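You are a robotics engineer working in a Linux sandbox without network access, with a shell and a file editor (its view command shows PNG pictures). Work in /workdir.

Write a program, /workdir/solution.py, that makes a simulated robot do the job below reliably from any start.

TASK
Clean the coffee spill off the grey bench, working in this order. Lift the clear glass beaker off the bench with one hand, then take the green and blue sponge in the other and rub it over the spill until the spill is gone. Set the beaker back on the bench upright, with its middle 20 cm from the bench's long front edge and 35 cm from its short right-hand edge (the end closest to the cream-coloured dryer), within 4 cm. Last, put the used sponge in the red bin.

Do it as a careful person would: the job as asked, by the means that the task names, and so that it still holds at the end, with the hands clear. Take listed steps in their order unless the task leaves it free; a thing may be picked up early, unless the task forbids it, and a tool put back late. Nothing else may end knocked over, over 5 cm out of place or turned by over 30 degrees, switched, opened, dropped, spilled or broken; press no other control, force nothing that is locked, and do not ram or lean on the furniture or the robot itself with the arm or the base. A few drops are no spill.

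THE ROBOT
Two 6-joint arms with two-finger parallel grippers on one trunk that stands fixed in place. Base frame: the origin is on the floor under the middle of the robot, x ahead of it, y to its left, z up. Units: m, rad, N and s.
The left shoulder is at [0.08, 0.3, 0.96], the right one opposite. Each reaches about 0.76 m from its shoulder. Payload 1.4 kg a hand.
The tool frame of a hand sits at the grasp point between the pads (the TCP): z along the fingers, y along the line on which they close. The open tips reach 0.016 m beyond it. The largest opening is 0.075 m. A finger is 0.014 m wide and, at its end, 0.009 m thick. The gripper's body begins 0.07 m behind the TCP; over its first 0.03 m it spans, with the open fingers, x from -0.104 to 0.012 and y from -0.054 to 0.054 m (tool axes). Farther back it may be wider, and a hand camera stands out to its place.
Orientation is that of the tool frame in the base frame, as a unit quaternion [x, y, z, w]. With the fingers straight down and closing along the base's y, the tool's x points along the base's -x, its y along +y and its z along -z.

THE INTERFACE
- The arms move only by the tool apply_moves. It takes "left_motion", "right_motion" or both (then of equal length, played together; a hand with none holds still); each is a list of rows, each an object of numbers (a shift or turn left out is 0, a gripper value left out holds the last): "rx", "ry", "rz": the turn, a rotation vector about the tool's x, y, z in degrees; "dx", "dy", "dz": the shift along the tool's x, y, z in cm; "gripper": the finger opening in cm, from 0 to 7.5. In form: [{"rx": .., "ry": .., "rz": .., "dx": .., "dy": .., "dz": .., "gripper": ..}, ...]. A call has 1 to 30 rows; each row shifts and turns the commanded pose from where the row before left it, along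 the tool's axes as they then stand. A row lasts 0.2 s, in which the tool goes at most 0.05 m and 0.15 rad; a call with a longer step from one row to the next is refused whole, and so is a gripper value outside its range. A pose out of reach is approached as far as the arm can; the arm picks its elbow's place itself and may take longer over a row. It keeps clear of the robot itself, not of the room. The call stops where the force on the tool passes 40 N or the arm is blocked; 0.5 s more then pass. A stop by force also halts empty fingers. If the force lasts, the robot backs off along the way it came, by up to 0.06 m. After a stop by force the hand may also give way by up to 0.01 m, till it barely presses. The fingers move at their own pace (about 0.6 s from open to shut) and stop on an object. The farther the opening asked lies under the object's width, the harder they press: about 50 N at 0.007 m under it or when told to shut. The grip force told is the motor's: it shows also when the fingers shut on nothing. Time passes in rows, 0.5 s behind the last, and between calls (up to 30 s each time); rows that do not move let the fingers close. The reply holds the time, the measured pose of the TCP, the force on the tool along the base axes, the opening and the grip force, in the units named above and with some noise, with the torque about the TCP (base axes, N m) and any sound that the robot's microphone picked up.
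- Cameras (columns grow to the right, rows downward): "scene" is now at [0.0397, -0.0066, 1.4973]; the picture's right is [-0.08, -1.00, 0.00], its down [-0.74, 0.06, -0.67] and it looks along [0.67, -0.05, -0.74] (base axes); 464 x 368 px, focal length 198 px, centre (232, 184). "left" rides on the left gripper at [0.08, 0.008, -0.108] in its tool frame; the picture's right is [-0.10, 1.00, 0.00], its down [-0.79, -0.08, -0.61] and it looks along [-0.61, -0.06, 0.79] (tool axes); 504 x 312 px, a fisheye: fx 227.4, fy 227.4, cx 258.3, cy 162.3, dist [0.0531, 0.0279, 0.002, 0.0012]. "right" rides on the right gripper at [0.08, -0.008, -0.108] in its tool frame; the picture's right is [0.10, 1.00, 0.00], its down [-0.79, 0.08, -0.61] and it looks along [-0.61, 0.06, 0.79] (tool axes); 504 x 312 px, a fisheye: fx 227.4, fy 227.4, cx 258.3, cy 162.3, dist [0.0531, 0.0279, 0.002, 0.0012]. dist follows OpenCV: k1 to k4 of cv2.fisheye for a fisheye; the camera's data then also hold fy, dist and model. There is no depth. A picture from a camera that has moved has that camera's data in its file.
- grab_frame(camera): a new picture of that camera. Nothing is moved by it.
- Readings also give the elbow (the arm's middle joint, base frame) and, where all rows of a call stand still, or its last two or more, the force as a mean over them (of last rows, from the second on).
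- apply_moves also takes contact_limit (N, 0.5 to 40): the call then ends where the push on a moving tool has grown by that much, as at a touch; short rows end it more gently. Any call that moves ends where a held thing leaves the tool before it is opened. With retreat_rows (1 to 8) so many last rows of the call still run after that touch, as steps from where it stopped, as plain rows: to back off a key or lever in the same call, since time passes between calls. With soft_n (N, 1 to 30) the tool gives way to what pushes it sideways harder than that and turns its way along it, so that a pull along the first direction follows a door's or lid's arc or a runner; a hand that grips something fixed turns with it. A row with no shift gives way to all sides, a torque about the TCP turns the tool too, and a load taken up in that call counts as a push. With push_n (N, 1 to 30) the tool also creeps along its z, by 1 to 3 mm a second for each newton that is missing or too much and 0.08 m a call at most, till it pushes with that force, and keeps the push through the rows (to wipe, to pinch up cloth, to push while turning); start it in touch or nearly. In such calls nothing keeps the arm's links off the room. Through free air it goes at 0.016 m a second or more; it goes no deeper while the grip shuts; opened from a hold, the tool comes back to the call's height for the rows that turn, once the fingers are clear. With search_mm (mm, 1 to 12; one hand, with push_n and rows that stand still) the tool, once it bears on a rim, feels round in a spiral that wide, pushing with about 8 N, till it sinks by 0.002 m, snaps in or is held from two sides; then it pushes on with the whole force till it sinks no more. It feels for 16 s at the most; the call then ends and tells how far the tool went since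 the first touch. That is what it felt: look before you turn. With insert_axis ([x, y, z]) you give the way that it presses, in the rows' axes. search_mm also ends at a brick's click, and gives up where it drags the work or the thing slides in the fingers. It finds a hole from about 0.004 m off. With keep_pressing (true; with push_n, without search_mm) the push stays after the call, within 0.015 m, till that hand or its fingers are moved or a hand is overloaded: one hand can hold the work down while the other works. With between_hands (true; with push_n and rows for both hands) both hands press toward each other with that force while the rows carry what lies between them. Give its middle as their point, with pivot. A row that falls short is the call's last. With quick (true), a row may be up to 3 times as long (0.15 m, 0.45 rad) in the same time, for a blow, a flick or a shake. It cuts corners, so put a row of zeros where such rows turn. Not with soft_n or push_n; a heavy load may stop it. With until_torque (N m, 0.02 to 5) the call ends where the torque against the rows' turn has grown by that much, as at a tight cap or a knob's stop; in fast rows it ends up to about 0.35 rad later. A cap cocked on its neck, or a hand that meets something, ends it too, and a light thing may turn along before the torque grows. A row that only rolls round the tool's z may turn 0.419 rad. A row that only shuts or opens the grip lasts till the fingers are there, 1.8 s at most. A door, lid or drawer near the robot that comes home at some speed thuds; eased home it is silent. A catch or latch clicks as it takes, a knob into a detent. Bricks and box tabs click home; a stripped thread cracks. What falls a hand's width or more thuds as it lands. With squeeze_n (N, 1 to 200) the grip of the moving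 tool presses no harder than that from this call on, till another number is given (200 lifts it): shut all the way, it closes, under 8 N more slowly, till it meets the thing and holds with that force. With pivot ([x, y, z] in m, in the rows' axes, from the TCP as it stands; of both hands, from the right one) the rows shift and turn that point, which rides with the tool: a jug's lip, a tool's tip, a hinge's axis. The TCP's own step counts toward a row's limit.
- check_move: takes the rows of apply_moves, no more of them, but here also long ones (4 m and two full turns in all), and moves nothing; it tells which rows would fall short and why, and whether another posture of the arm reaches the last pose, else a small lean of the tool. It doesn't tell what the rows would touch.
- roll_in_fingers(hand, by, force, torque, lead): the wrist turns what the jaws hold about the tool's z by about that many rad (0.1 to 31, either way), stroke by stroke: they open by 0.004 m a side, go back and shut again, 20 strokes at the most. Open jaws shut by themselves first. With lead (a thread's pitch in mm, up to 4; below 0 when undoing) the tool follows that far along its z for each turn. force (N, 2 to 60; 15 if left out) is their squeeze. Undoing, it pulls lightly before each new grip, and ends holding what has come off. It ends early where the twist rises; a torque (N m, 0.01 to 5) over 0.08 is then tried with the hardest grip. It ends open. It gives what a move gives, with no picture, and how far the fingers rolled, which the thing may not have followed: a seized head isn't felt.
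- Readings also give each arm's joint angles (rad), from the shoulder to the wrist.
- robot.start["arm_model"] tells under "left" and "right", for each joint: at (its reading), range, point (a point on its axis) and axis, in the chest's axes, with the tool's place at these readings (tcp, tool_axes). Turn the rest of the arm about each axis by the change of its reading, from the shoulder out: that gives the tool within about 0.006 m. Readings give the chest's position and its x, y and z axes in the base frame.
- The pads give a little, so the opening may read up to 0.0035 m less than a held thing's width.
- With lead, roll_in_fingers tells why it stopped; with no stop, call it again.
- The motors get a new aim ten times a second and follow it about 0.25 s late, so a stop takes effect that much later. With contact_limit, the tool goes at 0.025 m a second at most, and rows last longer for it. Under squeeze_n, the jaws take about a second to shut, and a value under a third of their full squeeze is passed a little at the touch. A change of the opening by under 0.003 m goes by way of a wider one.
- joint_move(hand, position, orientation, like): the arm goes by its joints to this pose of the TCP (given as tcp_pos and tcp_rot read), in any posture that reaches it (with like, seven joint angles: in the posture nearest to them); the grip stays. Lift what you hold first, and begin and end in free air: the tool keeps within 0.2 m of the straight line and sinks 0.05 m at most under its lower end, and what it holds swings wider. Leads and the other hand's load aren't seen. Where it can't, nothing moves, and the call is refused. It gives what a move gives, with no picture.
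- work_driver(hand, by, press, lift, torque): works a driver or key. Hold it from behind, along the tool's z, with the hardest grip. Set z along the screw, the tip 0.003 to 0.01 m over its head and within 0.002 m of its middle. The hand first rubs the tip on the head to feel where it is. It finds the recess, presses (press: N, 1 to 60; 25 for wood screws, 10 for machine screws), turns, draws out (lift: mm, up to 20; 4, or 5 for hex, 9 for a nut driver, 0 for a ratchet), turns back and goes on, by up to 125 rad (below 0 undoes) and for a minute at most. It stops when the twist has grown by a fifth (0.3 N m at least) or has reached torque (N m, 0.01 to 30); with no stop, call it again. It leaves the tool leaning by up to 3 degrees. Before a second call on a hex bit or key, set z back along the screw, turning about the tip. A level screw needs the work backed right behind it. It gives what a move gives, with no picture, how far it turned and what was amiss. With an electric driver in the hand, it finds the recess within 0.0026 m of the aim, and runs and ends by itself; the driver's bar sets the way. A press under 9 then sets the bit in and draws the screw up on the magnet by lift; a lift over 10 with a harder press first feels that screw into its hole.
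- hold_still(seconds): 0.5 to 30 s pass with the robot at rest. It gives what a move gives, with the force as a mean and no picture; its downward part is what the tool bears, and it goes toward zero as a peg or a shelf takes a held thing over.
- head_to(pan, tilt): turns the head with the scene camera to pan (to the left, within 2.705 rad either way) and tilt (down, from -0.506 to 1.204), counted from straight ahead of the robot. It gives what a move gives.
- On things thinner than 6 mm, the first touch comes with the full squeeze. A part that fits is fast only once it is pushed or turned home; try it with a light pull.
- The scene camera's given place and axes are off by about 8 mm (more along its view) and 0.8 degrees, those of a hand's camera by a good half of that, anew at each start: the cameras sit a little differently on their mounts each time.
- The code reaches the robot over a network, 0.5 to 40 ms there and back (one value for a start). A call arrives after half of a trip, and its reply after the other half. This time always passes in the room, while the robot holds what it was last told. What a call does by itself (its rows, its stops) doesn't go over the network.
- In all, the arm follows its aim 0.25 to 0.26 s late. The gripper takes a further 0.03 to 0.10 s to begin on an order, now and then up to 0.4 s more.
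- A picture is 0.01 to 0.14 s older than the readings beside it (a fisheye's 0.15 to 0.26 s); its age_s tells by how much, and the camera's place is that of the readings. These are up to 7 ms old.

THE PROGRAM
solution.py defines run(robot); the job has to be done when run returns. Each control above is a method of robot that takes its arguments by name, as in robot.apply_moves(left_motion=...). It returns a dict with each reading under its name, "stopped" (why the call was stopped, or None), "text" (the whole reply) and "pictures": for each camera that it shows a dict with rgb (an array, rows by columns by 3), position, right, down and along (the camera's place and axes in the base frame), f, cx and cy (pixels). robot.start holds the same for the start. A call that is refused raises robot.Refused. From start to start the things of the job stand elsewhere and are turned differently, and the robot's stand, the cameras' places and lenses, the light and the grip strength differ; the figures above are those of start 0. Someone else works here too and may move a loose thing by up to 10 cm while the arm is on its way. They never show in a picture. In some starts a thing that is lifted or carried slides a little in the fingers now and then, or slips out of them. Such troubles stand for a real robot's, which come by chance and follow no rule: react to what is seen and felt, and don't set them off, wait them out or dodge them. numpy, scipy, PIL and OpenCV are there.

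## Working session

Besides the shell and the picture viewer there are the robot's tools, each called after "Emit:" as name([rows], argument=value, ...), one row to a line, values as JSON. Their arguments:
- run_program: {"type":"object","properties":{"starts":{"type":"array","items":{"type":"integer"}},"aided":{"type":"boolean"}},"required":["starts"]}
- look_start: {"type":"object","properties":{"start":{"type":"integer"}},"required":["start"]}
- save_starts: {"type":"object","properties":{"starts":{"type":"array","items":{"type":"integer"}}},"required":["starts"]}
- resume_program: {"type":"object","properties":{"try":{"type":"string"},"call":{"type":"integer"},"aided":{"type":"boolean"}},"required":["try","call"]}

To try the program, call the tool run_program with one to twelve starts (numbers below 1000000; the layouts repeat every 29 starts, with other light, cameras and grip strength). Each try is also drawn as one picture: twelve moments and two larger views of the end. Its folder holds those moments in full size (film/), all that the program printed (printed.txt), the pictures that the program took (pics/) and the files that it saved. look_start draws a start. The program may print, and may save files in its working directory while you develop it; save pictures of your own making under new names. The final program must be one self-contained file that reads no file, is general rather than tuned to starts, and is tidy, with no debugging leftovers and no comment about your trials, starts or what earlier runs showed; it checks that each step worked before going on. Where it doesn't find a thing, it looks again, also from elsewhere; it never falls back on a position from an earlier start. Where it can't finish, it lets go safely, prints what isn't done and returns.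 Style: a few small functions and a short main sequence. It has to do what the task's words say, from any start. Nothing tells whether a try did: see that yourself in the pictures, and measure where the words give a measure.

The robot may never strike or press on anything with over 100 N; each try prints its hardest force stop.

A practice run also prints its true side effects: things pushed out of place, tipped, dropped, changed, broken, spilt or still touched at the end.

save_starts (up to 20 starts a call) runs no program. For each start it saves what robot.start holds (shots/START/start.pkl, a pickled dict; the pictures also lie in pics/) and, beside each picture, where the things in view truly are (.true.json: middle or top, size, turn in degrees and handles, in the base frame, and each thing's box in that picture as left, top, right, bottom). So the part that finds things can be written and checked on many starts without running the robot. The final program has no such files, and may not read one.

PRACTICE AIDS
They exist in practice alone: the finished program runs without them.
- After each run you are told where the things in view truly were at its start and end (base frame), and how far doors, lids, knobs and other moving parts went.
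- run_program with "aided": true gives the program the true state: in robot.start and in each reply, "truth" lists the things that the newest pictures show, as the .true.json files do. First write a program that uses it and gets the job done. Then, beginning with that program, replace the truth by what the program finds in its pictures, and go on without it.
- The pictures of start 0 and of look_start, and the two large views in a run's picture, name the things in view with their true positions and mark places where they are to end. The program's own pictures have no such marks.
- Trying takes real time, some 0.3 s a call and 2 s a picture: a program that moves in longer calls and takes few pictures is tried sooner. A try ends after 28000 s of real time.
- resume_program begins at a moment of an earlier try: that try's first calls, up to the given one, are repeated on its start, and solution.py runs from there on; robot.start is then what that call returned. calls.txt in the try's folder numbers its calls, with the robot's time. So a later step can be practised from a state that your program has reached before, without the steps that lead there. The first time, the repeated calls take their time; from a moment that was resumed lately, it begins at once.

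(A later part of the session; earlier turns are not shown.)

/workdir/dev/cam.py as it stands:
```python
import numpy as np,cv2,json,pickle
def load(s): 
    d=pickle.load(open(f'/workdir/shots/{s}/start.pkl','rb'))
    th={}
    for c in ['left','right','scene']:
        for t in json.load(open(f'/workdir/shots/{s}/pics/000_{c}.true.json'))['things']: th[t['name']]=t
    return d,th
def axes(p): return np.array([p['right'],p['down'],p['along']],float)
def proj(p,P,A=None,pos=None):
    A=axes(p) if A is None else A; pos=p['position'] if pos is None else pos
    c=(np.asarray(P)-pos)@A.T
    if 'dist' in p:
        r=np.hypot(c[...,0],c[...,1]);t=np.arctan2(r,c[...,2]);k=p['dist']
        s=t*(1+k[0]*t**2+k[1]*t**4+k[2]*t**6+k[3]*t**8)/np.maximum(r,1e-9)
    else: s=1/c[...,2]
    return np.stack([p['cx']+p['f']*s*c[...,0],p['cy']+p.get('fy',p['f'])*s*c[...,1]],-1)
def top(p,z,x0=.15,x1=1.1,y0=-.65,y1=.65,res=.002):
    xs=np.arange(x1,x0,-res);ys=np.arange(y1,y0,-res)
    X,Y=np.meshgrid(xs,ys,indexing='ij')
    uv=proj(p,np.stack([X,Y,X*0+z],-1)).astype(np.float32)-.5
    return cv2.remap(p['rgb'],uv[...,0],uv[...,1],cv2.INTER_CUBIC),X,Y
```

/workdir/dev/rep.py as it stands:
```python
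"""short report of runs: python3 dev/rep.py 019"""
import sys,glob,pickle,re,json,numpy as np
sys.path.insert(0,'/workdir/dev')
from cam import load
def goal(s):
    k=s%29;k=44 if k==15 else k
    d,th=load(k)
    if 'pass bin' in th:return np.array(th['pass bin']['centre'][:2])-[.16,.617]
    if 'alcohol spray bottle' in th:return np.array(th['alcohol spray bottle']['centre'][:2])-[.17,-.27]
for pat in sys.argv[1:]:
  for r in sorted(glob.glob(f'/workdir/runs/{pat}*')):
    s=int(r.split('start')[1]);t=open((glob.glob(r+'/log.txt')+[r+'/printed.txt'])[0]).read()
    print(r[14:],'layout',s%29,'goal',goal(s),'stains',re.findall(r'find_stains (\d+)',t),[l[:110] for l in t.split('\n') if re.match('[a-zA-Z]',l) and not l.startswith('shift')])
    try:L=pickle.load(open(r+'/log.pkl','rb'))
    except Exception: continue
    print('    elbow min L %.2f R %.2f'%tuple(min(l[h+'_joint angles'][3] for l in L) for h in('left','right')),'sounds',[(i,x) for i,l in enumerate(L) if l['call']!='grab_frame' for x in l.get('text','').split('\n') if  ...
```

Emit:
run_program(starts=[70,71,72,73,74,75,76,77,78,79,80,81])

```text
start 70: the program ran to its end; ended at 208 s after 106 calls; force stops 0; side effects: none; picture: runs/033_start70/film.png
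truly, at the start (base frame, m): lab beaker middle [0.409, -0.236, 0.847], turned -175.0 degrees; sponge middle [0.489, 0.086, 0.816]; reject bin middle [0.758, 0.191, 0.825], turned 17.0 degrees; antistatic brush middle [0.684, -0.2, 0.817], turned -20.0 degrees; pass bin middle [0.74, 0.515, 0.825], turned -90.0 degrees; alcohol spray bottle middle [0.75, -0.37, 0.912], turned 110.0 degrees
truly, at the end (base frame, m): lab beaker middle [0.579, -0.089, 0.847], turned -147.0 degrees; sponge middle [0.772, 0.187, 0.82]; reject bin middle [0.758, 0.191, 0.825], turned 17.0 degrees
truly, parts that move: alcohol spray bottle trigger turns from 0 (shut) to 20 (open) degrees: -0 at the start, -0 to -0 on the way, -0 at the end; dryer drawer slides from 0 (shut) to 160 (open) mm: 0 at the start, 0 to 0 on the way, 0 at the end; dryer heat switch turns from 0 (shut) to 90 (open) degrees: 0 at the start, 0 to 0 on the way, 0 at the end; dryer start button slides from 0 (shut) to 4 (open) mm: -0 at the start, -0 to -0 on the way, -0 at the end; dryer power switch turns from 0 (shut) to 90 (open) degrees: 0 at the start, 0 to 0 on the way, 0 at the end; parts scale tare button slides from 0 (shut) to 2 (open) mm: -0 at the start, -0 to -0 on the way, -0 at the end; press ram slides from 0 (shut) to 31 (open) mm: -0 at the start, -0 to -0 on the way, -0 at the end; press lever turns from 0 (shut) to 65 (open) degrees: -0 at the start, -0 to -0 on the way, -0 at the end

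start 71: the program ran to its end; ended at 209 s after 106 calls; force stops 0; side effects: none; picture: runs/033_start71/film.png
truly, at the start (base frame, m): lab beaker middle [0.451, -0.172, 0.847], turned 112.0 degrees; sponge middle [0.41, 0.319, 0.816]; reject bin middle [0.69, 0.239, 0.825], turned -43.0 degrees; alcohol spray bottle middle [0.65, -0.27, 0.912], turned 110.0 degrees; alcohol spray bottle trigger middle [0.66, -0.299, 0.98], turned to -0.0 degrees (shut 0.0, open 20.0); antistatic brush middle [0.581, -0.1, 0.817], turned -20.0 degrees; pass bin middle [0.64, 0.615, 0.825], turned -90.0 degrees
truly, at the end (base frame, m): lab beaker middle [0.475, 0.012, 0.847], turned 135.0 degrees; sponge middle [0.699, 0.246, 0.82]; check bench top top [0.7, 0.875, 0.8], turned -90.0 degrees; reject bin middle [0.69, 0.239, 0.825], turned -43.0 degrees
truly, parts that move: alcohol spray bottle trigger turns from 0 (shut) to 20 (open) degrees: -0 at the start, -0 to -0 on the way, -0 at the end; dryer power switch turns from 0 (shut) to 90 (open) degrees: 0 at the start, 0 to 0 on the way, 0 at the end; dryer start button slides from 0 (shut) to 4 (open) mm: -0 at the start, -0 to -0 on the way, -0 at the end; dryer drawer slides from 0 (shut) to 160 (open) mm: 0 at the start, 0 to 0 on the way, 0 at the end; dryer heat switch turns from 0 (shut) to 90 (open) degrees: 0 at the start, 0 to 0 on the way, 0 at the end; parts scale tare button slides from 0 (shut) to 2 (open) mm: -0 at the start, -0 to -0 on the way, -0 at the end; press ram slides from 0 (shut) to 31 (open) mm: -0 at the start, -0 to -0 on the way, -0 at the end; press lever turns from 0 (shut) to 65 (open) degrees: -0 at the start, -0 to -0 on the way, -0 at the end

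start 72: the program ran to its end; ended at 236 s after 122 calls; force stops 0; side effects: none; picture: runs/033_start72/film.png
truly, at the start (base frame, m): lab beaker middle [0.437, -0.18, 0.847], turned 67.0 degrees; sponge middle [0.465, 0.173, 0.816]; reject bin middle [0.634, 0.26, 0.825], turned -16.0 degrees; alcohol spray bottle middle [0.65, -0.32, 0.912], turned 110.0 degrees; antistatic brush middle [0.676, -0.15, 0.817], turned -20.0 degrees; pass bin middle [0.64, 0.565, 0.825], turned -90.0 degrees
truly, at the end (base frame, m): lab beaker middle [0.472, -0.039, 0.847], turned 80.0 degrees; sponge middle [0.651, 0.266, 0.82]; check bench top top [0.7, 0.825, 0.8], turned -90.0 degrees; reject bin middle [0.634, 0.26, 0.825], turned -16.0 degrees
truly, parts that move: dryer start button slides from 0 (shut) to 4 (open) mm: -0 at the start, -0 to -0 on the way, -0 at the end; alcohol spray bottle trigger turns from 0 (shut) to 20 (open) degrees: -0 at the start, -0 to -0 on the way, -0 at the end; dryer drawer slides from 0 (shut) to 160 (open) mm: 0 at the start, 0 to 0 on the way, 0 at the end; dryer power switch turns from 0 (shut) to 90 (open) degrees: 0 at the start, 0 to 0 on the way, 0 at the end; dryer heat switch turns from 0 (shut) to 90 (open) degrees: 0 at the start, 0 to 0 on the way, 0 at the end; parts scale tare button slides from 0 (shut) to 2 (open) mm: -0 at the start, -0 to -0 on the way, -0 at the end; press ram slides from 0 (shut) to 31 (open) mm: -0 at the start, -0 to -0 on the way, -0 at the end; press lever turns from 0 (shut) to 65 (open) degrees: -0 at the start, -0 to -0 on the way, -0 at the end
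wipe: the right hand has lost what it held

start 73: the program ran to its end; ended at 223 s after 113 calls; force stops 0; side effects: none; picture: runs/033_start73/film.png
truly, at the start (base frame, m): lab beaker middle [0.378, -0.324, 0.847], turned 119.0 degrees; sponge middle [0.382, 0.201, 0.816]; reject bin middle [0.613, 0.18, 0.825], turned 30.0 degrees; pass bin middle [0.64, 0.565, 0.825], turned -90.0 degrees; alcohol spray bottle middle [0.65, -0.32, 0.912], turned 110.0 degrees; alcohol spray bottle trigger middle [0.66, -0.349, 0.98], turned to -0.0 degrees (shut 0.0, open 20.0)
truly, at the end (base frame, m): lab beaker middle [0.479, -0.037, 0.847], turned 139.0 degrees; sponge middle [0.622, 0.172, 0.82]; check bench top top [0.7, 0.825, 0.8], turned -90.0 degrees; reject bin middle [0.613, 0.18, 0.825], turned 30.0 degrees
truly, parts that move: alcohol spray bottle trigger turns from 0 (shut) to 20 (open) degrees: -0 at the start, -0 to -0 on the way, -0 at the end; dryer drawer slides from 0 (shut) to 160 (open) mm: 0 at the start, 0 to 0 on the way, 0 at the end; dryer heat switch turns from 0 (shut) to 90 (open) degrees: 0 at the start, 0 to 0 on the way, 0 at the end; dryer power switch turns from 0 (shut) to 90 (open) degrees: 0 at the start, 0 to 0 on the way, 0 at the end; parts scale tare button slides from 0 (shut) to 2 (open) mm: -0 at the start, -0 to -0 on the way, -0 at the end; press ram slides from 0 (shut) to 31 (open) mm: -0 at the start, -0 to -0 on the way, -0 at the end; press lever turns from 0 (shut) to 65 (open) degrees: -0 at the start, -0 to -0 on the way, -0 at the end
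wipe: the beaker has been moved

start 74: the program ran to its end; ended at 208 s after 106 calls; force stops 0; side effects: none; picture: runs/033_start74/film.png
truly, at the start (base frame, m): lab beaker middle [0.434, -0.287, 0.847], turned 170.0 degrees; sponge middle [0.446, 0.118, 0.816]; reject bin middle [0.627, 0.139, 0.825], turned 83.0 degrees; pass bin middle [0.74, 0.415, 0.825], turned -90.0 degrees; press ram middle [0.735, 0.581, 0.968], slid to -0.0 (shut 0.0, open 0.031); antistatic brush middle [0.654, -0.3, 0.817], turned -20.0 degrees
truly, at the end (base frame, m): lab beaker middle [0.589, -0.188, 0.847], turned -174.0 degrees; sponge middle [0.629, 0.138, 0.82]; reject bin middle [0.627, 0.139, 0.825], turned 83.0 degrees
truly, parts that move: press ram slides from 0 (shut) to 31 (open) mm: -0 at the start, -0 to -0 on the way, -0 at the end; press lever turns from 0 (shut) to 65 (open) degrees: -0 at the start, -0 to -0 on the way, -0 at the end; alcohol spray bottle trigger turns from 0 (shut) to 20 (open) degrees: -0 at the start, -0 to -0 on the way, -0 at the end; dryer drawer slides from 0 (shut) to 160 (open) mm: 0 at the start, 0 to 0 on the way, 0 at the end; dryer heat switch turns from 0 (shut) to 90 (open) degrees: 0 at the start, 0 to 0 on the way, 0 at the end; dryer power switch turns from 0 (shut) to 90 (open) degrees: 0 at the start, 0 to 0 on the way, 0 at the end; dryer start button slides from 0 (shut) to 4 (open) mm: -0 at the start, -0 to -0 on the way, -0 at the end; parts scale tare button slides from 0 (shut) to 2 (open) mm: -0 at the start, -0 to -0 on the way, -0 at the end

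start 75: the program ran to its end; ended at 204 s after 102 calls; force stops 0; side effects: none; picture: runs/033_start75/film.png
truly, at the start (base frame, m): lab beaker middle [0.542, -0.227, 0.847], turned -64.0 degrees; sponge middle [0.438, 0.287, 0.816]; reject bin middle [0.795, 0.255, 0.825], turned 167.0 degrees; antistatic brush middle [0.649, -0.1, 0.817], turned -20.0 degrees; alcohol spray bottle middle [0.75, -0.27, 0.912], turned 110.0 degrees; alcohol spray bottle trigger middle [0.76, -0.299, 0.98], turned to -0.0 degrees (shut 0.0, open 20.0)
truly, at the end (base frame, m): lab beaker middle [0.579, 0.012, 0.847], turned -16.0 degrees; sponge middle [0.795, 0.257, 0.836]; reject bin middle [0.796, 0.255, 0.825], turned 167.0 degrees
truly, parts that move: alcohol spray bottle trigger turns from 0 (shut) to 20 (open) degrees: -0 at the start, -0 to -0 on the way, -0 at the end; dryer start button slides from 0 (shut) to 4 (open) mm: -0 at the start, -0 to -0 on the way, -0 at the end; dryer drawer slides from 0 (shut) to 160 (open) mm: 0 at the start, 0 to 0 on the way, 0 at the end; dryer heat switch turns from 0 (shut) to 90 (open) degrees: 0 at the start, 0 to 0 on the way, 0 at the end; dryer power switch turns from 0 (shut) to 90 (open) degrees: 0 at the start, 0 to 0 on the way, 0 at the end; press ram slides from 0 (shut) to 31 (open) mm: -0 at the start, -0 to -0 on the way, -0 at the end; press lever turns from 0 (shut) to 65 (open) degrees: -0 at the start, -0 to -0 on the way, -0 at the end; parts scale tare button slides from 0 (shut) to 2 (open) mm: -0 at the start, -0 to -0 on the way, -0 at the end

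start 76: the program ran to its end; ended at 233 s after 117 calls; force stops 0; side effects: none; picture: runs/033_start76/film.png
truly, at the start (base frame, m): lab beaker middle [0.555, -0.347, 0.847], turned 156.0 degrees; sponge middle [0.513, 0.268, 0.816]; reject bin middle [0.693, 0.096, 0.825], turned 88.0 degrees; pass bin middle [0.74, 0.515, 0.825], turned -90.0 degrees
truly, at the end (base frame, m): lab beaker middle [0.581, -0.085, 0.847], turned -145.0 degrees; sponge middle [0.705, 0.095, 0.82]; reject bin middle [0.693, 0.096, 0.825], turned 88.0 degrees
truly, parts that move: alcohol spray bottle trigger turns from 0 (shut) to 20 (open) degrees: -0 at the start, -0 to -0 on the way, -0 at the end; dryer drawer slides from 0 (shut) to 160 (open) mm: 0 at the start, 0 to 0 on the way, 0 at the end; dryer heat switch turns from 0 (shut) to 90 (open) degrees: 0 at the start, 0 to 0 on the way, 0 at the end; dryer start button slides from 0 (shut) to 4 (open) mm: -0 at the start, -0 to -0 on the way, -0 at the end; dryer power switch turns from 0 (shut) to 90 (open) degrees: 0 at the start, 0 to 0 on the way, 0 at the end; press ram slides from 0 (shut) to 31 (open) mm: -0 at the start, -0 to -0 on the way, -0 at the end; press lever turns from 0 (shut) to 65 (open) degrees: -0 at the start, -0 to -0 on the way, -0 at the end; parts scale tare button slides from 0 (shut) to 2 (open) mm: -0 at the start, -0 to -0 on the way, -0 at the end
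wipe: the beaker has been moved

start 77: the program ran to its end; ended at 212 s after 106 calls; force stops 0; side effects: none; picture: runs/033_start77/film.png
truly, at the start (base frame, m): lab beaker middle [0.636, -0.272, 0.847], turned -70.0 degrees; sponge middle [0.421, 0.207, 0.816]; reject bin middle [0.677, 0.278, 0.825], turned -172.0 degrees; alcohol spray bottle middle [0.75, -0.37, 0.912], turned 110.0 degrees; antistatic brush middle [0.72, -0.159, 0.817], turned -20.0 degrees; alcohol spray bottle trigger middle [0.76, -0.399, 0.98], turned to -0.0 degrees (shut 0.0, open 20.0); pass bin middle [0.74, 0.515, 0.825], turned -90.0 degrees
truly, at the end (base frame, m): lab beaker middle [0.594, -0.088, 0.847], turned -28.0 degrees; sponge middle [0.677, 0.276, 0.82]; check bench top top [0.8, 0.775, 0.8], turned -90.0 degrees; reject bin middle [0.677, 0.278, 0.825], turned -172.0 degrees
truly, parts that move: alcohol spray bottle trigger turns from 0 (shut) to 20 (open) degrees: -0 at the start, -0 to -0 on the way, -0 at the end; dryer start button slides from 0 (shut) to 4 (open) mm: -0 at the start, -0 to -0 on the way, -0 at the end; dryer drawer slides from 0 (shut) to 160 (open) mm: 0 at the start, 0 to 0 on the way, 0 at the end; dryer heat switch turns from 0 (shut) to 90 (open) degrees: 0 at the start, 0 to 0 on the way, 0 at the end; dryer power switch turns from 0 (shut) to 90 (open) degrees: 0 at the start, 0 to 0 on the way, 0 at the end; press ram slides from 0 (shut) to 31 (open) mm: -0 at the start, -0 to -0 on the way, -0 at the end; press lever turns from 0 (shut) to 65 (open) degrees: -0 at the start, -0 to -0 on the way, -0 at the end; parts scale tare button slides from 0 (shut) to 2 (open) mm: -0 at the start,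 -0 to -0 on the way, -0 at the end

start 78: the program ran to its end; ended at 250 s after 126 calls; force stops 0; side effects: none; picture: runs/033_start78/film.png
truly, at the start (base frame, m): lab beaker middle [0.475, -0.266, 0.847], turned 65.0 degrees; sponge middle [0.441, 0.196, 0.816]; check bench top top [0.8, 0.775, 0.8], turned -90.0 degrees; reject bin middle [0.678, 0.25, 0.825], turned 3.0 degrees; pass bin middle [0.74, 0.515, 0.825], turned -90.0 degrees; antistatic brush middle [0.624, -0.2, 0.817], turned -20.0 degrees; alcohol spray bottle middle [0.75, -0.37, 0.912], turned 110.0 degrees
truly, at the end (base frame, m): lab beaker middle [0.577, -0.103, 0.847], turned 102.0 degrees; sponge middle [0.683, 0.262, 0.82]; check bench top top [0.8, 0.775, 0.8], turned -90.0 degrees; reject bin middle [0.678, 0.25, 0.825], turned 3.0 degrees
truly, parts that move: alcohol spray bottle trigger turns from 0 (shut) to 20 (open) degrees: -0 at the start, -0 to -0 on the way, -0 at the end; dryer drawer slides from 0 (shut) to 160 (open) mm: 0 at the start, 0 to 0 on the way, 0 at the end; dryer heat switch turns from 0 (shut) to 90 (open) degrees: 0 at the start, 0 to 0 on the way, 0 at the end; dryer start button slides from 0 (shut) to 4 (open) mm: -0 at the start, -0 to -0 on the way, -0 at the end; dryer power switch turns from 0 (shut) to 90 (open) degrees: 0 at the start, 0 to 0 on the way, 0 at the end; press ram slides from 0 (shut) to 31 (open) mm: -0 at the start, -0 to -0 on the way, -0 at the end; press lever turns from 0 (shut) to 65 (open) degrees: -0 at the start, -0 to -0 on the way, -0 at the end; parts scale tare button slides from 0 (shut) to 2 (open) mm: -0 at the start, -0 to -0 on the way, -0 at the end
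wipe: the left fingers closed on nothing

start 79: the program ran to its end; ended at 205 s after 103 calls; force stops 0; side effects: none; picture: runs/033_start79/film.png
truly, at the start (base frame, m): lab beaker middle [0.365, -0.351, 0.847], turned 162.0 degrees; sponge middle [0.342, 0.196, 0.816]; reject bin middle [0.656, 0.265, 0.825], turned -168.0 degrees; alcohol spray bottle middle [0.6, -0.32, 0.912], turned 110.0 degrees; antistatic brush middle [0.619, -0.15, 0.817], turned -20.0 degrees; alcohol spray bottle trigger middle [0.61, -0.349, 0.98], turned to -0.0 degrees (shut 0.0, open 20.0); pass bin middle [0.59, 0.565, 0.825], turned -90.0 degrees; dryer power switch middle [0.78, 0.145, 0.956], turned to 0.0 degrees (shut 0.0, open 90.0); dryer drawer middle [0.765, 0.06, 0.849], slid to 0.0 (shut 0.0, open 0.16); dryer start button middle [0.78, -0.025, 0.946], slid to -0.0 (shut 0.0, open 0.004)
truly, at the end (base frame, m): lab beaker middle [0.431, -0.048, 0.847], turned -148.0 degrees; sponge middle [0.667, 0.249, 0.82]; check bench top top [0.65, 0.825, 0.8], turned -90.0 degrees; reject bin middle [0.656, 0.265, 0.825], turned -168.0 degrees; press ram middle [0.585, 0.731, 0.968], slid to -0.0 (shut 0.0, open 0.031); pass bin middle [0.59, 0.565, 0.825], turned -90.0 degrees; press lever middle [0.598, 0.69, 1.078], turned to -0.0 degrees (shut 0.0, open 65.0)
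truly, parts that move: alcohol spray bottle trigger turns from 0 (shut) to 20 (open) degrees: -0 at the start, -0 to -0 on the way, -0 at the end; dryer power switch turns from 0 (shut) to 90 (open) degrees: 0 at the start, 0 to 0 on the way, 0 at the end; dryer drawer slides from 0 (shut) to 160 (open) mm: 0 at the start, 0 to 0 on the way, 0 at the end; dryer start button slides from 0 (shut) to 4 (open) mm: -0 at the start, -0 to -0 on the way, -0 at the end; press ram slides from 0 (shut) to 31 (open) mm: -0 at the start, -0 to -0 on the way, -0 at the end; press lever turns from 0 (shut) to 65 (open) degrees: -0 at the start, -0 to -0 on the way, -0 at the end; dryer heat switch turns from 0 (shut) to 90 (open) degrees: 0 at the start, 0 to 0 on the way, 0 at the end; parts scale tare button slides from 0 (shut) to 2 (open) mm: -0 at the start, -0 to -0 on the way, -0 at the end

start 80: the program ran to its end; ended at 204 s after 104 calls; force stops 0; side effects: none; picture: runs/033_start80/film.png
truly, at the start (base frame, m): lab beaker middle [0.408, -0.322, 0.847], turned 66.0 degrees; sponge middle [0.548, 0.201, 0.816]; reject bin middle [0.686, 0.217, 0.825], turned -27.0 degrees; pass bin middle [0.69, 0.465, 0.825], turned -90.0 degrees; alcohol spray bottle middle [0.7, -0.42, 0.912], turned 110.0 degrees; press ram middle [0.685, 0.631, 0.968], slid to -0.0 (shut 0.0, open 0.031)
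truly, at the end (base frame, m): lab beaker middle [0.534, -0.145, 0.847], turned 99.0 degrees; sponge middle [0.684, 0.228, 0.82]; reject bin middle [0.686, 0.217, 0.825], turned -27.0 degrees
truly, parts that move: press ram slides from 0 (shut) to 31 (open) mm: -0 at the start, -0 to -0 on the way, -0 at the end; press lever turns from 0 (shut) to 65 (open) degrees: -0 at the start, -0 to -0 on the way, -0 at the end; dryer power switch turns from 0 (shut) to 90 (open) degrees: 0 at the start, 0 to 0 on the way, 0 at the end; dryer drawer slides from 0 (shut) to 160 (open) mm: 0 at the start, 0 to 0 on the way, 0 at the end; dryer heat switch turns from 0 (shut) to 90 (open) degrees: 0 at the start, 0 to 0 on the way, 0 at the end; parts scale tare button slides from 0 (shut) to 2 (open) mm: -0 at the start, -0 to -0 on the way, -0 at the end; dryer start button slides from 0 (shut) to 4 (open) mm: -0 at the start, -0 to -0 on the way, -0 at the end

start 81: the program ran to its end; ended at 234 s after 117 calls; force stops 0; side effects: none; picture: runs/033_start81/film.png
truly, at the start (base frame, m): lab beaker middle [0.484, -0.36, 0.847], turned -178.0 degrees; sponge middle [0.36, 0.155, 0.816]; reject bin middle [0.563, 0.273, 0.825], turned 33.0 degrees; pass bin middle [0.64, 0.515, 0.825], turned -90.0 degrees; alcohol spray bottle middle [0.65, -0.37, 0.912], turned 110.0 degrees; alcohol spray bottle trigger middle [0.66, -0.399, 0.98], turned to -0.0 degrees (shut 0.0, open 20.0); antistatic brush middle [0.567, -0.2, 0.817], turned -20.0 degrees
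truly, at the end (base frame, m): lab beaker middle [0.473, -0.094, 0.847], turned -152.0 degrees; sponge middle [0.569, 0.274, 0.82]; check bench top top [0.7, 0.775, 0.8], turned -90.0 degrees; reject bin middle [0.563, 0.273, 0.825], turned 33.0 degrees; press ram middle [0.635, 0.681, 0.968], slid to -0.0 (shut 0.0, open 0.031)
truly, parts that move: alcohol spray bottle trigger turns from 0 (shut) to 20 (open) degrees: -0 at the start, -0 to -0 on the way, -0 at the end; press lever turns from 0 (shut) to 65 (open) degrees: -0 at the start, -0 to -0 on the way, -0 at the end; press ram slides from 0 (shut) to 31 (open) mm: -0 at the start, -0 to -0 on the way, -0 at the end; dryer start button slides from 0 (shut) to 4 (open) mm: -0 at the start, -0 to -0 on the way, -0 at the end; dryer drawer slides from 0 (shut) to 160 (open) mm: 0 at the start, 0 to 0 on the way, 0 at the end; dryer heat switch turns from 0 (shut) to 90 (open) degrees: 0 at the start, 0 to 0 on the way, 0 at the end; dryer power switch turns from 0 (shut) to 90 (open) degrees: 0 at the start, 0 to 0 on the way, 0 at the end; parts scale tare button slides from 0 (shut) to 2 (open) mm: -0 at the start, -0 to -0 on the way, -0 at the end
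wipe: the beaker has been moved
```

```bash
cd /workdir; python3 dev/rep.py 033; echo; cat runs/033_start72/log.txt | cut -c1-220 | head -150
```

```text
033_start70 layout 12 goal [ 0.58  -0.102] stains ['1510', '0', '0'] []
    elbow min L 0.80 R 0.82 sounds []
033_start71 layout 13 goal [ 0.48  -0.002] stains ['1414', '0', '0'] []
    elbow min L 0.83 R 0.81 sounds []
033_start72 layout 14 goal [ 0.48  -0.052] stains ['1571', '0', '0'] ['wipe: the right hand has lost what it held']
    elbow min L 0.87 R 1.18 sounds []
033_start73 layout 15 goal [ 0.48  -0.052] stains ['1515', '0', '0'] ['wipe: the beaker has been moved']
    elbow min L 0.85 R 1.04 sounds []
033_start74 layout 16 goal [ 0.58  -0.202] stains ['1438', '8', '0'] []
    elbow min L 0.77 R 0.80 sounds []
033_start75 layout 17 goal [0.58 0.  ] stains ['1563', '0', '0'] []
    elbow min L 0.81 R 0.83 sounds []
033_start76 layout 18 goal [ 0.58  -0.102] stains ['1682', '0', '0'] ['wipe: the beaker has been moved']
    elbow min L 0.79 R 0.82 sounds []
033_start77 layout 19 goal [ 0.58  -0.102] stains ['1586', '0', '0'] []
    elbow min L 0.79 R 0.82 sounds []
033_start78 layout 20 goal [ 0.58  -0.102] stains ['1395', '0', '0'] ['wipe: the left fingers closed on nothing']
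    elbow min L 0.80 R 0.81 sounds []
033_start79 layout 21 goal [ 0.43  -0.052] stains ['1477', '0', '0'] []
    elbow min L 0.78 R 1.45 sounds []
033_start80 layout 22 goal [ 0.53  -0.152] stains ['1592', '0', '0'] []
    elbow min L 0.77 R 1.13 sounds []
033_start81 layout 23 goal [ 0.48  -0.102] stains ['1676', '0', '0'] ['wipe: the beaker has been moved']
    elbow min L 0.99 R 1.33 sounds []

  1 run>persist>survey head_to {'pan': 0, 'tilt': 0.9}
  2 t  3.7 park>rise>go l n8 tcp [0.3971 0.2996 0.9437] err [-2. -0. -6.] w 0.0749 g 0.0 F [0.1, -0.2, -1.2] 
  3 t  7.4 survey>park>go l n16 tcp [0.1993 0.5782 0.9796] err [-1. -2. -0.] w 0.0749 g 0.0 F [-1.9, -6.5, -3.1] 
  4 t  9.5 park>rise>go r n8 tcp [ 0.3973 -0.3008  0.9448] err [-1.  1. -5.] w 0.0751 g 0.1 F [4.6, -1.0, 0.0] 
  5 t 13.2 survey>park>go r n16 tcp [ 0.199  -0.5776  0.9793] err [-1.  2. -1.] w 0.0751 g 0.1 F [-2.1, 6.0, -2.9] 
  6 survey>search>views grab_frame {'camera': 'scene'}
       find_spill 251 [0.4717 0.0224] [0.0786 0.0944]
       find_bin [ 0.624   0.2781  0.8    75.2718]
       find_bottle [ 0.6643 -0.2826  0.8     0.    ]
  7 survey>search>views grab_frame {'camera': 'scene'}
       find_mark [ 0.4737 -0.0316  0.8   ]
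  8 lift_beaker>search>views grab_frame {'camera': 'scene'}
       find_beaker [ 0.432 -0.164  0.8    0.   ]
       plan_pinch [ 0.4227 -0.1316  0.869 ] az 10 tilt 25.0 roll 0 slack 0.144
  9 t 21.2 lift_beaker>close_in>go r n26 tcp [ 0.4099 -0.1709  0.9484] err [-3. -3.  0.] w 0.0751 g 0.1 F [-2.8, -3.3, -0.6] 
 11 close_in>spot>look grab_frame {'camera': 'right'}
       find_lean [-1.1  1.1 -0.3]
       find_beaker [ 0.433 -0.174  0.808  0.   ]
       plan_pinch [ 0.419  -0.1434  0.877 ] az 19 tilt 25.0 roll 0 slack 0.156
 12 t 25.1 lift_beaker>close_in>go r n6 tcp [ 0.4033 -0.1515  0.9304] err [ 1. -3. -2.] w 0.0400 g 0.0 F [0.0, -1.0, -0.6] 
 14 close_in>spot>look grab_frame {'camera': 'right'}
       find_lean [-1.5  1.1 -0.3]
       find_beaker [ 0.433 -0.173  0.808  0.   ]
 15 t 29.9 take>settle>go r n11 tcp [ 0.4201 -0.1412  0.8833] err [ 2. -1.  5.] w 0.0400 g 0.0 F [1.4, -0.9, 1.7] 
 16 t 31.2 take>settle>go r n4 tcp [ 0.4185 -0.1418  0.8784] err [ 1. -1.  5.] w 0.0400 g 0.1 F [-1.3, -1.3, 1.5] 
 17 t 33.5 lift_beaker>take>set_jaws r n3 tcp [ 0.4186 -0.1419  0.878 ] err [ 1. -1.  4.] w 0.0103 g 23.2 F [1.1, -0.7, 2.6] 
 18 t 36.6 wipe>lift_beaker>go r n10 tcp [ 0.413  -0.1429  0.9203] err [ -4.  -2. -10.] w 0.0023 g 26.4 F [-0.7, -0.3, -3.2] 
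wipe: the right hand has lost what it held
 20 t 39.2 back_off>release>set_jaws l n3 tcp [0.1992 0.579  0.9804] err [-1. -1.  0.] w 0.0749 g 0.0 F [-1.3, -0.9, 0.1] 
 21 t 40.5 back_off>park>go l n4 tcp [0.1992 0.579  0.9804] err [-1. -1.  0.] w 0.0749 g 0.0 F [-1.3, -1.2, -0.2] 
 22 persist>back_off>renew_aim joint_move {'hand': 'left', 'position': [np.float64(0.2), np.float64(0.58), np.float64(0.98)], 'orientation': [np.float64(-0.5213539033754915), np.float64(0.8432988916034888), np.float64(0.
 23 t 43.2 persist>back_off>go r n7 tcp [ 0.4154 -0.1415  0.9117] err [-2. -0.  1.] w 0.0023 g 26.9 F [-0.9, -0.4, 0.3] 
 24 t 44.5 back_off>release>set_jaws r n3 tcp [ 0.4161 -0.141   0.912 ] err [-1.  0.  1.] w 0.0403 g 0.1 F [-1.9, -0.9, -0.4] 
 25 t 46.2 park>rise>go r n6 tcp [ 0.4173 -0.1416  0.9435] err [ 0. -1. -6.] w 0.0403 g 0.0 F [0.3, -0.7, -2.4] 
 26 t 50.9 back_off>park>go r n21 tcp [ 0.1994 -0.5777  0.978 ] err [-1.  2. -2.] w 0.0748 g 0.1 F [0.0, 4.0, -1.9] 
 27 persist>back_off>renew_aim joint_move {'hand': 'right', 'position': [np.float64(0.2), np.float64(-0.58), np.float64(0.98)], 'orientation': [np.float64(0.5191381737672591), np.float64(0.8423905155512347), np.float64(-
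 28 lift_beaker>search>views grab_frame {'camera': 'scene'}
       find_beaker [ 0.422 -0.16   0.8    0.   ]
       plan_pinch [ 0.4138 -0.1366  0.869 ] az 10 tilt 25.0 roll 0 slack 0.160
 29 t 58.0 lift_beaker>close_in>go r n25 tcp [ 0.4008 -0.1753  0.948 ] err [-3. -3. -0.] w 0.0748 g 0.0 F [-2.1, -1.5, 0.5] 
 31 close_in>spot>look grab_frame {'camera': 'right'}
       find_lean [-1.4  1.2 -0.3]
       find_beaker [ 0.424 -0.169  0.808  0.   ]
       plan_pinch [ 0.4149 -0.1366  0.877 ] az 10 tilt 25.0 roll 0 slack 0.156
 32 t 62.0 lift_beaker>close_in>go r n6 tcp [ 0.3991 -0.14    0.9367] err [ 1. -0.  5.] w 0.0406 g 0.1 F [0.0, -0.8, 3.2] 
 34 close_in>spot>look grab_frame {'camera': 'right'}
       find_lean [-1.2  1.3 -1.1]
       find_beaker [ 0.421 -0.167  0.808  0.   ]
 35 t 66.9 take>settle>go r n11 tcp [ 0.4119 -0.1341  0.8773] err [2. 0. 5.] w 0.0406 g 0.0 F [-1.2, -0.7, 2.1] 
 36 t 69.2 lift_beaker>take>set_jaws r n3 tcp [ 0.4119 -0.1332  0.8767] err [2. 1. 4.] w 0.0104 g 22.2 F [1.1, 1.2, 2.7] 
 37 t 71.8 wipe>lift_beaker>go r n10 tcp [ 0.4064 -0.1363  0.9194] err [ -4.  -2. -10.] w 0.0104 g 22.3 F [-0.4, -0.9, -3.0] 
 38 t 73.7 carry_beaker>carry>go r n7 tcp [ 0.3843 -0.1737  0.9214] err [-3.  1. -5.] w 0.0103 g 21.5 F [3.2, 2.5, -1.1] 
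 39 t 75.6 carry_beaker>carry>go r n7 tcp [ 0.3615 -0.2138  0.9202] err [-2.  1. -4.] w 0.0103 g 21.5 F [3.8, 2.1, -0.2] 
 40 t 77.3 persist>wipe>go r n6 tcp [ 0.3594 -0.2156  0.9391] err [-5. -1. -8.] w 0.0103 g 21.9 F [-0.7, 1.2, -3.9] 
 41 take_sponge>search>views grab_frame {'camera': 'scene'}
       find_sponge [ 0.4559  0.1889  0.8    -8.4308]
       plan_sponge_grip [0.4401 0.1841 0.827 ] az -8 tilt 30.0 roll 0 slack 0.185
 42 t 84.0 take_sponge>close_in>go l n25 tcp [0.4315 0.1864 0.9299] err [-2.  1. -0.] w 0.0749 g 0.1 F [-4.2, 1.6, -1.6] 
 43 t 85.5 take_sponge>close_in>go l n5 tcp [0.4349 0.185  0.8949] err [ 2. -0.  5.] w 0.0749 g 0.1 F [0.1, 0.7, 2.4] 
 45 close_in>spot>look grab_frame {'camera': 'left'}
       find_lean [1.1 3.2 0. ]
       find_sponge [  0.4587   0.17     0.8102 -11.6588]
       plan_sponge_grip [0.444  0.173  0.8372] az -12 tilt 30.0 roll 0 slack 0.189
 46 t 89.1 take_sponge>close_in>go l n5 tcp [0.4458 0.175  0.872 ] err [2. 2. 5.] w 0.0749 g 0.0 F [-0.8, 0.7, 2.4] 
 48 close_in>spot>look grab_frame {'camera': 'left'}
       find_lean [1.5 2.8 0.6]
       find_sponge [  0.459    0.17     0.8097 168.808 ]
 49 t 93.2 take>settle>go l n8 tcp [0.4443 0.1714 0.8371] err [2. 0. 5.] w 0.0749 g 0.0 F [-0.7, 1.2, 2.6] 
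 50 t 95.9 take_sponge>take>set_jaws l n3 tcp [0.445  0.1711 0.8368] err [2. 0. 5.] w 0.0509 g 3.9 F [0.2, 0.9, 2.6] 
 51 t 98.4 wipe>take_sponge>go l n10 tcp [0.4404 0.1729 0.9023] err [-2.  2. -8.] w 0.0476 g 4.5 F [0.0, -0.1, -2.3] 
 52 t101.0 wipe>look_for_stains>go l n10 tcp [0.4379 0.0402 0.9269] err [0. 2. 2.] w 0.0476 g 3.6 F [-5.2, 3.7, -0.2] 
 54 wipe>look_for_stains>look grab_frame {'camera': 'left'}
       find_lean [2.5 2.6 0.9]
       find_stains 1571 [0.4737 0.0034] [0.082 0.1  ]
 55 t104.3 wipe>rub>go l n8 tcp [0.445  0.0248 0.8791] err [-1.  1.  2.] w 0.0476 g 4.2 F [-4.1, 3.3, -0.8] 
 56 t105.8 wipe>rub>go l n5 tcp [0.4463 0.024  0.8549] err [0. 0. 6.] w 0.0476 g 3.7 F [1.6, -0.3, 1.0] 
 57 t107.3 wipe>rub>go l n5 tcp [0.4495 0.0209 0.8345] err [ 4. -3. 16.] w 0.0480 g 4.7 F [-1.6, 1.6, 6.8] 
 58 t109.2 wipe>rub>go l n7 tcp [ 0.4309 -0.0142  0.8351] err [16.  5. 16.] w 0.0480 g 5.1 F [-1.8, 4.8, 2.9] 
 59 t111.8 wipe>rub>go l n10 tcp [0.4798 0.0503 0.8355] err [  3. -16.  17.] w 0.0480 g 4.3 F [-2.1, -2.6, 2.5] 
 60 t114.3 wipe>rub>go l n10 tcp [ 0.4345 -0.0167  0.8348] err [19.  2. 16.] w 0.0480 g 4.5 F [1.8, 1.8, 3.3] 
 61 t116.8 wipe>rub>go l n10 tcp [0.4806 0.0498 0.8353] err [  4. -17.  17.] w 0.0480 g 4.6 F [-5.5, -0.2, 3.3] 
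 62 t119.7 wipe>rub>go l n11 tcp [ 0.4705 -0.0447  0.8363] err [14.  4. 18.] w 0.0480 g 4.7 F [1.1, 3.1, 3.6] 
 63 t122.2 wipe>rub>go l n10 tcp [0.5209 0.0217 0.8364] err [  3. -15.  18.] w 0.0478 g 4.9 F [-6.6, 1.5, 3.0] 
 64 t124.8 wipe>rub>go l n10 tcp [ 0.476  -0.0453  0.8356] err [19.  3. 17.] w 0.0482 g 4.7 F [-1.5, 4.9, 2.4] 
 65 t127.3 wipe>rub>go l n10 tcp [0.522  0.0222 0.8364] err [  4. -15.  18.] w 0.0479 g 4.6 F [-5.8, 0.2, 2.3] 
 66 t129.2 wipe>rub>go l n7 tcp [ 0.5081 -0.0018  0.8353] err [21.  4. 17.] w 0.0481 g 3.9 F [4.4, 0.3, 3.0] 
 67 t131.3 wipe>rub>go l n8 tcp [ 0.4862 -0.0003  0.8764] err [ -1.   6. -12.] w 0.0476 g 4.0 F [-0.3, 1.1, -3.3] 
 68 t134.0 wipe>look_for_stains>go l n11 tcp [0.4403 0.0278 0.9186] err [-1.  1. -6.] w 0.0476 g 3.9 F [5.4, -4.0, -0.2] 
 70 wipe>look_for_stains>look grab_frame {'camera': 'left'}
       find_lean [2.9 2.5 0.6]
       find_stains 0  
 71 t137.3 wipe>rub>go l n8 tcp [0.4442 0.0258 0.8776] err [-2.  2.  1.] w 0.0476 g 4.2 F [-4.1, 2.8, -0.8] 
 72 t138.8 wipe>rub>go l n5 tcp [0.446  0.0234 0.854 ] err [ 0. -1.  5.] w 0.0476 g 3.4 F [0.6, -0.9, 1.7] 
 73 t140.5 wipe>rub>go l n6 tcp [0.4495 0.0205 0.8351] err [ 4. -3. 17.] w 0.0480 g 4.6 F [-1.3, 0.9, 6.4] 
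 74 t142.5 wipe>rub>go l n7 tcp [ 0.431  -0.0145  0.8345] err [16.  4. 17.] w 0.0480 g 4.3 F [-1.6, 5.3, 5.0] 
 75 t145.0 wipe>rub>go l n10 tcp [0.479  0.0498 0.8348] err [  2. -17.  17.] w 0.0480 g 5.4 F [-6.7, 1.1, 3.8] 
 76 t147.5 wipe>rub>go l n10 tcp [ 0.4346 -0.0167  0.8352] err [19.  2. 18.] w 0.0480 g 4.8 F [-0.4, 4.0, 2.9] 
 77 t150.0 wipe>rub>go l n10 tcp [0.4805 0.0491 0.8353] err [  4. -18.  18.] w 0.0480 g 4.9 F [-6.2, -0.1, 4.8] 
 78 t152.7 wipe>rub>go l n11 tcp [ 0.47   -0.0446  0.8354] err [13.  4. 18.] w 0.0480 g 4.2 F [-4.9, 7.7, 3.1] 
 79 t155.3 wipe>rub>go l n10 tcp [0.5214 0.0239 0.8362] err [  3. -13.  19.] w 0.0477 g 4.1 F [-6.0, 2.0, 2.9] 
 80 t157.8 wipe>rub>go l n10 tcp [ 0.4741 -0.0459  0.8363] err [17.  3. 19.] w 0.0477 g 4.8 F [-1.3, 4.5, 2.8] 
 81 t160.3 wipe>rub>go l n10 tcp [0.5214 0.0222 0.8365] err [  3. -15.  19.] w 0.0477 g 4.3 F [-5.9, 1.1, 3.1] 
 82 t162.2 wipe>rub>go l n7 tcp [ 0.5076 -0.0014  0.8355] err [20.  5. 18.] w 0.0479 g 4.5 F [4.6, 0.3, 4.2] 
 83 t164.3 wipe>rub>go l n8 tcp [ 0.4854 -0.0013  0.8754] err [ -2.   5. -12.] w 0.0479 g 4.1 F [0.0, 0.2, -2.4] 
 84 t167.1 wipe>look_for_stains>go l n11 tcp [0.4397 0.0289 0.9183] err [-2.  2. -6.] w 0.0479 g 3.8 F [1.5, -0.4, -1.2] 
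 86 wipe>look_for_stains>look grab_frame {'camera': 'left'}
       find_lean [ 2.9  2.8 -0. ]
       find_stains 0  
 87 t170.1 clear_left_hand>carry>go l n7 tcp [0.4368 0.0735 0.9216] err [-0. -1. -3.] w 0.0479 g 3.6 F [1.7, -0.5, -1.5] 
 88 t172.0 clear_left_hand>carry>go l n7 tcp [0.4325 0.1192 0.921 ] err [ 0. -2. -3.] w 0.0479 g 3.6 F [4.1, -2.3, 0.2] 
 89 t173.9 clear_left_hand>carry>go l n7 tcp [0.4284 0.168  0.921 ] err [ 0. -1. -3.] w 0.0479 g 4.1 F [4.3, -0.8, -0.9] 
 90 t175.8 clear_left_hand>carry>go l n7 tcp [0.4247 0.2169 0.9214] err [ 1.  1. -2.] w 0.0479 g 4.2 F [2.4, -1.5, -1.3] 
 91 t177.8 clear_left_hand>carry>go l n7 tcp [0.4204 0.2631 0.9224] err [ 1. -0. -1.] w 0.0479 g 3.5 F [1.0, 0.1, -1.5] 
 92 t179.7 clear_left_hand>carry>go l n7 tcp [0.414  0.3107 0.9185] err [-1.  0. -4.] w 0.0479 g 3.7 F [-2.0, -0.9, -2.6] 
 93 t181.6 clear_left_hand>carry>go l n7 tcp [0.4083 0.3568 0.9217] err [-2. -1. -1.] w 0.0479 g 3.9 F [-2.4, -0.6, -0.9] 
 94 t183.5 clear_left_hand>carry>go l n7 tcp [0.4035 0.4055 0.9215] err [-3.  0. -1.] w 0.0479 g 3.6 F [-3.4, -1.6, -1.6] 
 95 t185.4 clear_left_hand>carry>go l n7 tcp [0.399  0.4509 0.9207] err [-3. -2. -1.] w 0.0479 g 3.6 F [-3.3, -2.2, -2.1] 
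 96 t187.2 carry_beaker>carry>go r n6 tcp [ 0.3547 -0.1736  0.938 ] err [-5. -4. -3.] w 0.0093 g 25.2 F [-2.8, -2.3, -2.5] 
 97 t188.9 carry_beaker>carry>go r n6 tcp [ 0.3526 -0.1289  0.9326] err [-4. -5. -3.] w 0.0093 g 24.7 F [-2.9, -2.4, -2.8] 
 98 t190.6 carry_beaker>carry>go r n6 tcp [ 0.3485 -0.0832  0.9266] err [-4. -5. -3.] w 0.0093 g 24.4 F [-0.2, -1.5, -1.0] 
 99 t192.3 carry_beaker>carry>go r n6 tcp [ 0.3455 -0.0384  0.922 ] err [-3. -5. -2.] w 0.0093 g 24.6 F [-1.4, -3.1, -1.4] 
100 t194.1 carry_beaker>carry>go r n6 tcp [ 0.3797 -0.0273  0.9229] err [-3. -2. -1.] w 0.0093 g 25.0 F [-4.3, -3.1, -2.8] 
101 t195.8 carry_beaker>carry>go r n6 tcp [ 0.4129 -0.0189  0.9219] err [-4. -1. -2.] w 0.0093 g 25.1 F [-4.5, -3.0, -2.4] 
102 t197.5 carry_beaker>carry>go r n6 tcp [ 0.4468 -0.012   0.9216] err [-5. -1. -2.] w 0.0093 g 24.8 F [-7.6, -4.0, -1.9] 
103 t199.2 set_beaker>put_down>go r n6 tcp [ 0.4491 -0.0113  0.9006] err [-2. -0.  4.] w 0.0093 g 25.2 F [-0.7, 0.1, 1.1] 
104 t200.5 set_beaker>put_down>go r n4 tcp [ 0.4493 -0.0119  0.8985] err [-4. -1.  2.] w 0.0093 g 24.9 F [-1.6, -0.7, 0.1] 
105 t203.1 set_beaker>put_down>go r n10 tcp [ 0.4515 -0.0103  0.8779] err [-2.  0. 13.] w 0.0093 g 24.4 F [0.4, 0.8, 5.8] 
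106 t204.8 put_down>release>set_jaws r n3 tcp [ 0.4509 -0.0101  0.8787] err [-3.  0. 14.] w 0.0397 g 0.1 F [-1.6, -0.7, 0.1] 
107 t207.5 set_beaker>put_down>go r n11 tcp [ 0.4528 -0.0113  0.9476] err [-1. -1. -7.] w 0.0397 g 0.0 F [-0.5, -0.1, -2.9] 
108 t213.4 set_beaker>park>go r n27 tcp [ 0.2007 -0.5795  0.9809] err [1. 0. 1.] w 0.0743 g 0.0 F [-1.1, 1.3, -0.7] 
109 set_beaker>search>views grab_frame {'camera': 'scene'}
       find_beaker [ 0.466 -0.024  0.8    0.   ]
110 bin_sponge>search>views grab_frame {'camera': 'scene'}
       find_bin [ 0.6242  0.2787  0.8    75.4518]
       find_bin [ 0.6242  0.2787  0.8    75.4518]
       find_bottle [ 0.6643 -0.2826  0.8     0.    ]
       plan_drop [0.6181 0.2584 0.8908] az 50 tilt 35.0 roll -30 slack 0.027
111 t219.3 bin_sponge>close_in>go l n17 tcp [0.5948 0.2061 0.9267] err [-3.  0.  3.] w 0.0479 g 3.7 F [-7.2, 3.1, -1.7] 
113 close_in>spot>look grab_frame {'camera': 'left'}
       find_lean [0.8 2.1 0.6]
       find_bin [ 0.6333  0.2582  0.8041 74.4924]
       plan_drop [0.6274 0.2443 0.8937] az 48 tilt 40.0 roll -30 slack 0.021
114 t223.4 bin_sponge>close_in>go l n7 tcp [0.6234 0.2415 0.9124] err [-4. -3.  2.] w 0.0479 g 3.8 F [-11.6, 2.0, -2.4] 
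116 close_in>spot>look grab_frame {'camera': 'left'}
       find_lean [0.3 2.1 0.3]
       find_bin [ 0.6352  0.2618  0.8034 74.2178]
117 t226.6 bin_sponge>settle>go l n6 tcp [0.6327 0.2488 0.898 ] err [-0. -2.  7.] w 0.0479 g 3.8 F [-0.1, -1.1, 4.2] 
118 t228.0 bin_sponge>settle>go l n4 tcp [0.6292 0.2489 0.8882] err [-1. -1.  1.] w 0.0479 g 3.7 F [3.3, -1.0, 1.3] 
119 t229.3 bin_sponge>release>set_jaws l n3 tcp [0.6291 0.2487 0.888 ] err [-1. -1.  1.] w 0.0748 g 0.1 F [2.2, -2.2, 0.3] 
120 t231.2 persist>bin_sponge>go l n7 tcp [0.6309 0.2487 0.9422] err [ 0. -1.  5.] w 0.0748 g 0.0 F [-3.0, 0.9, -0.6] 
```

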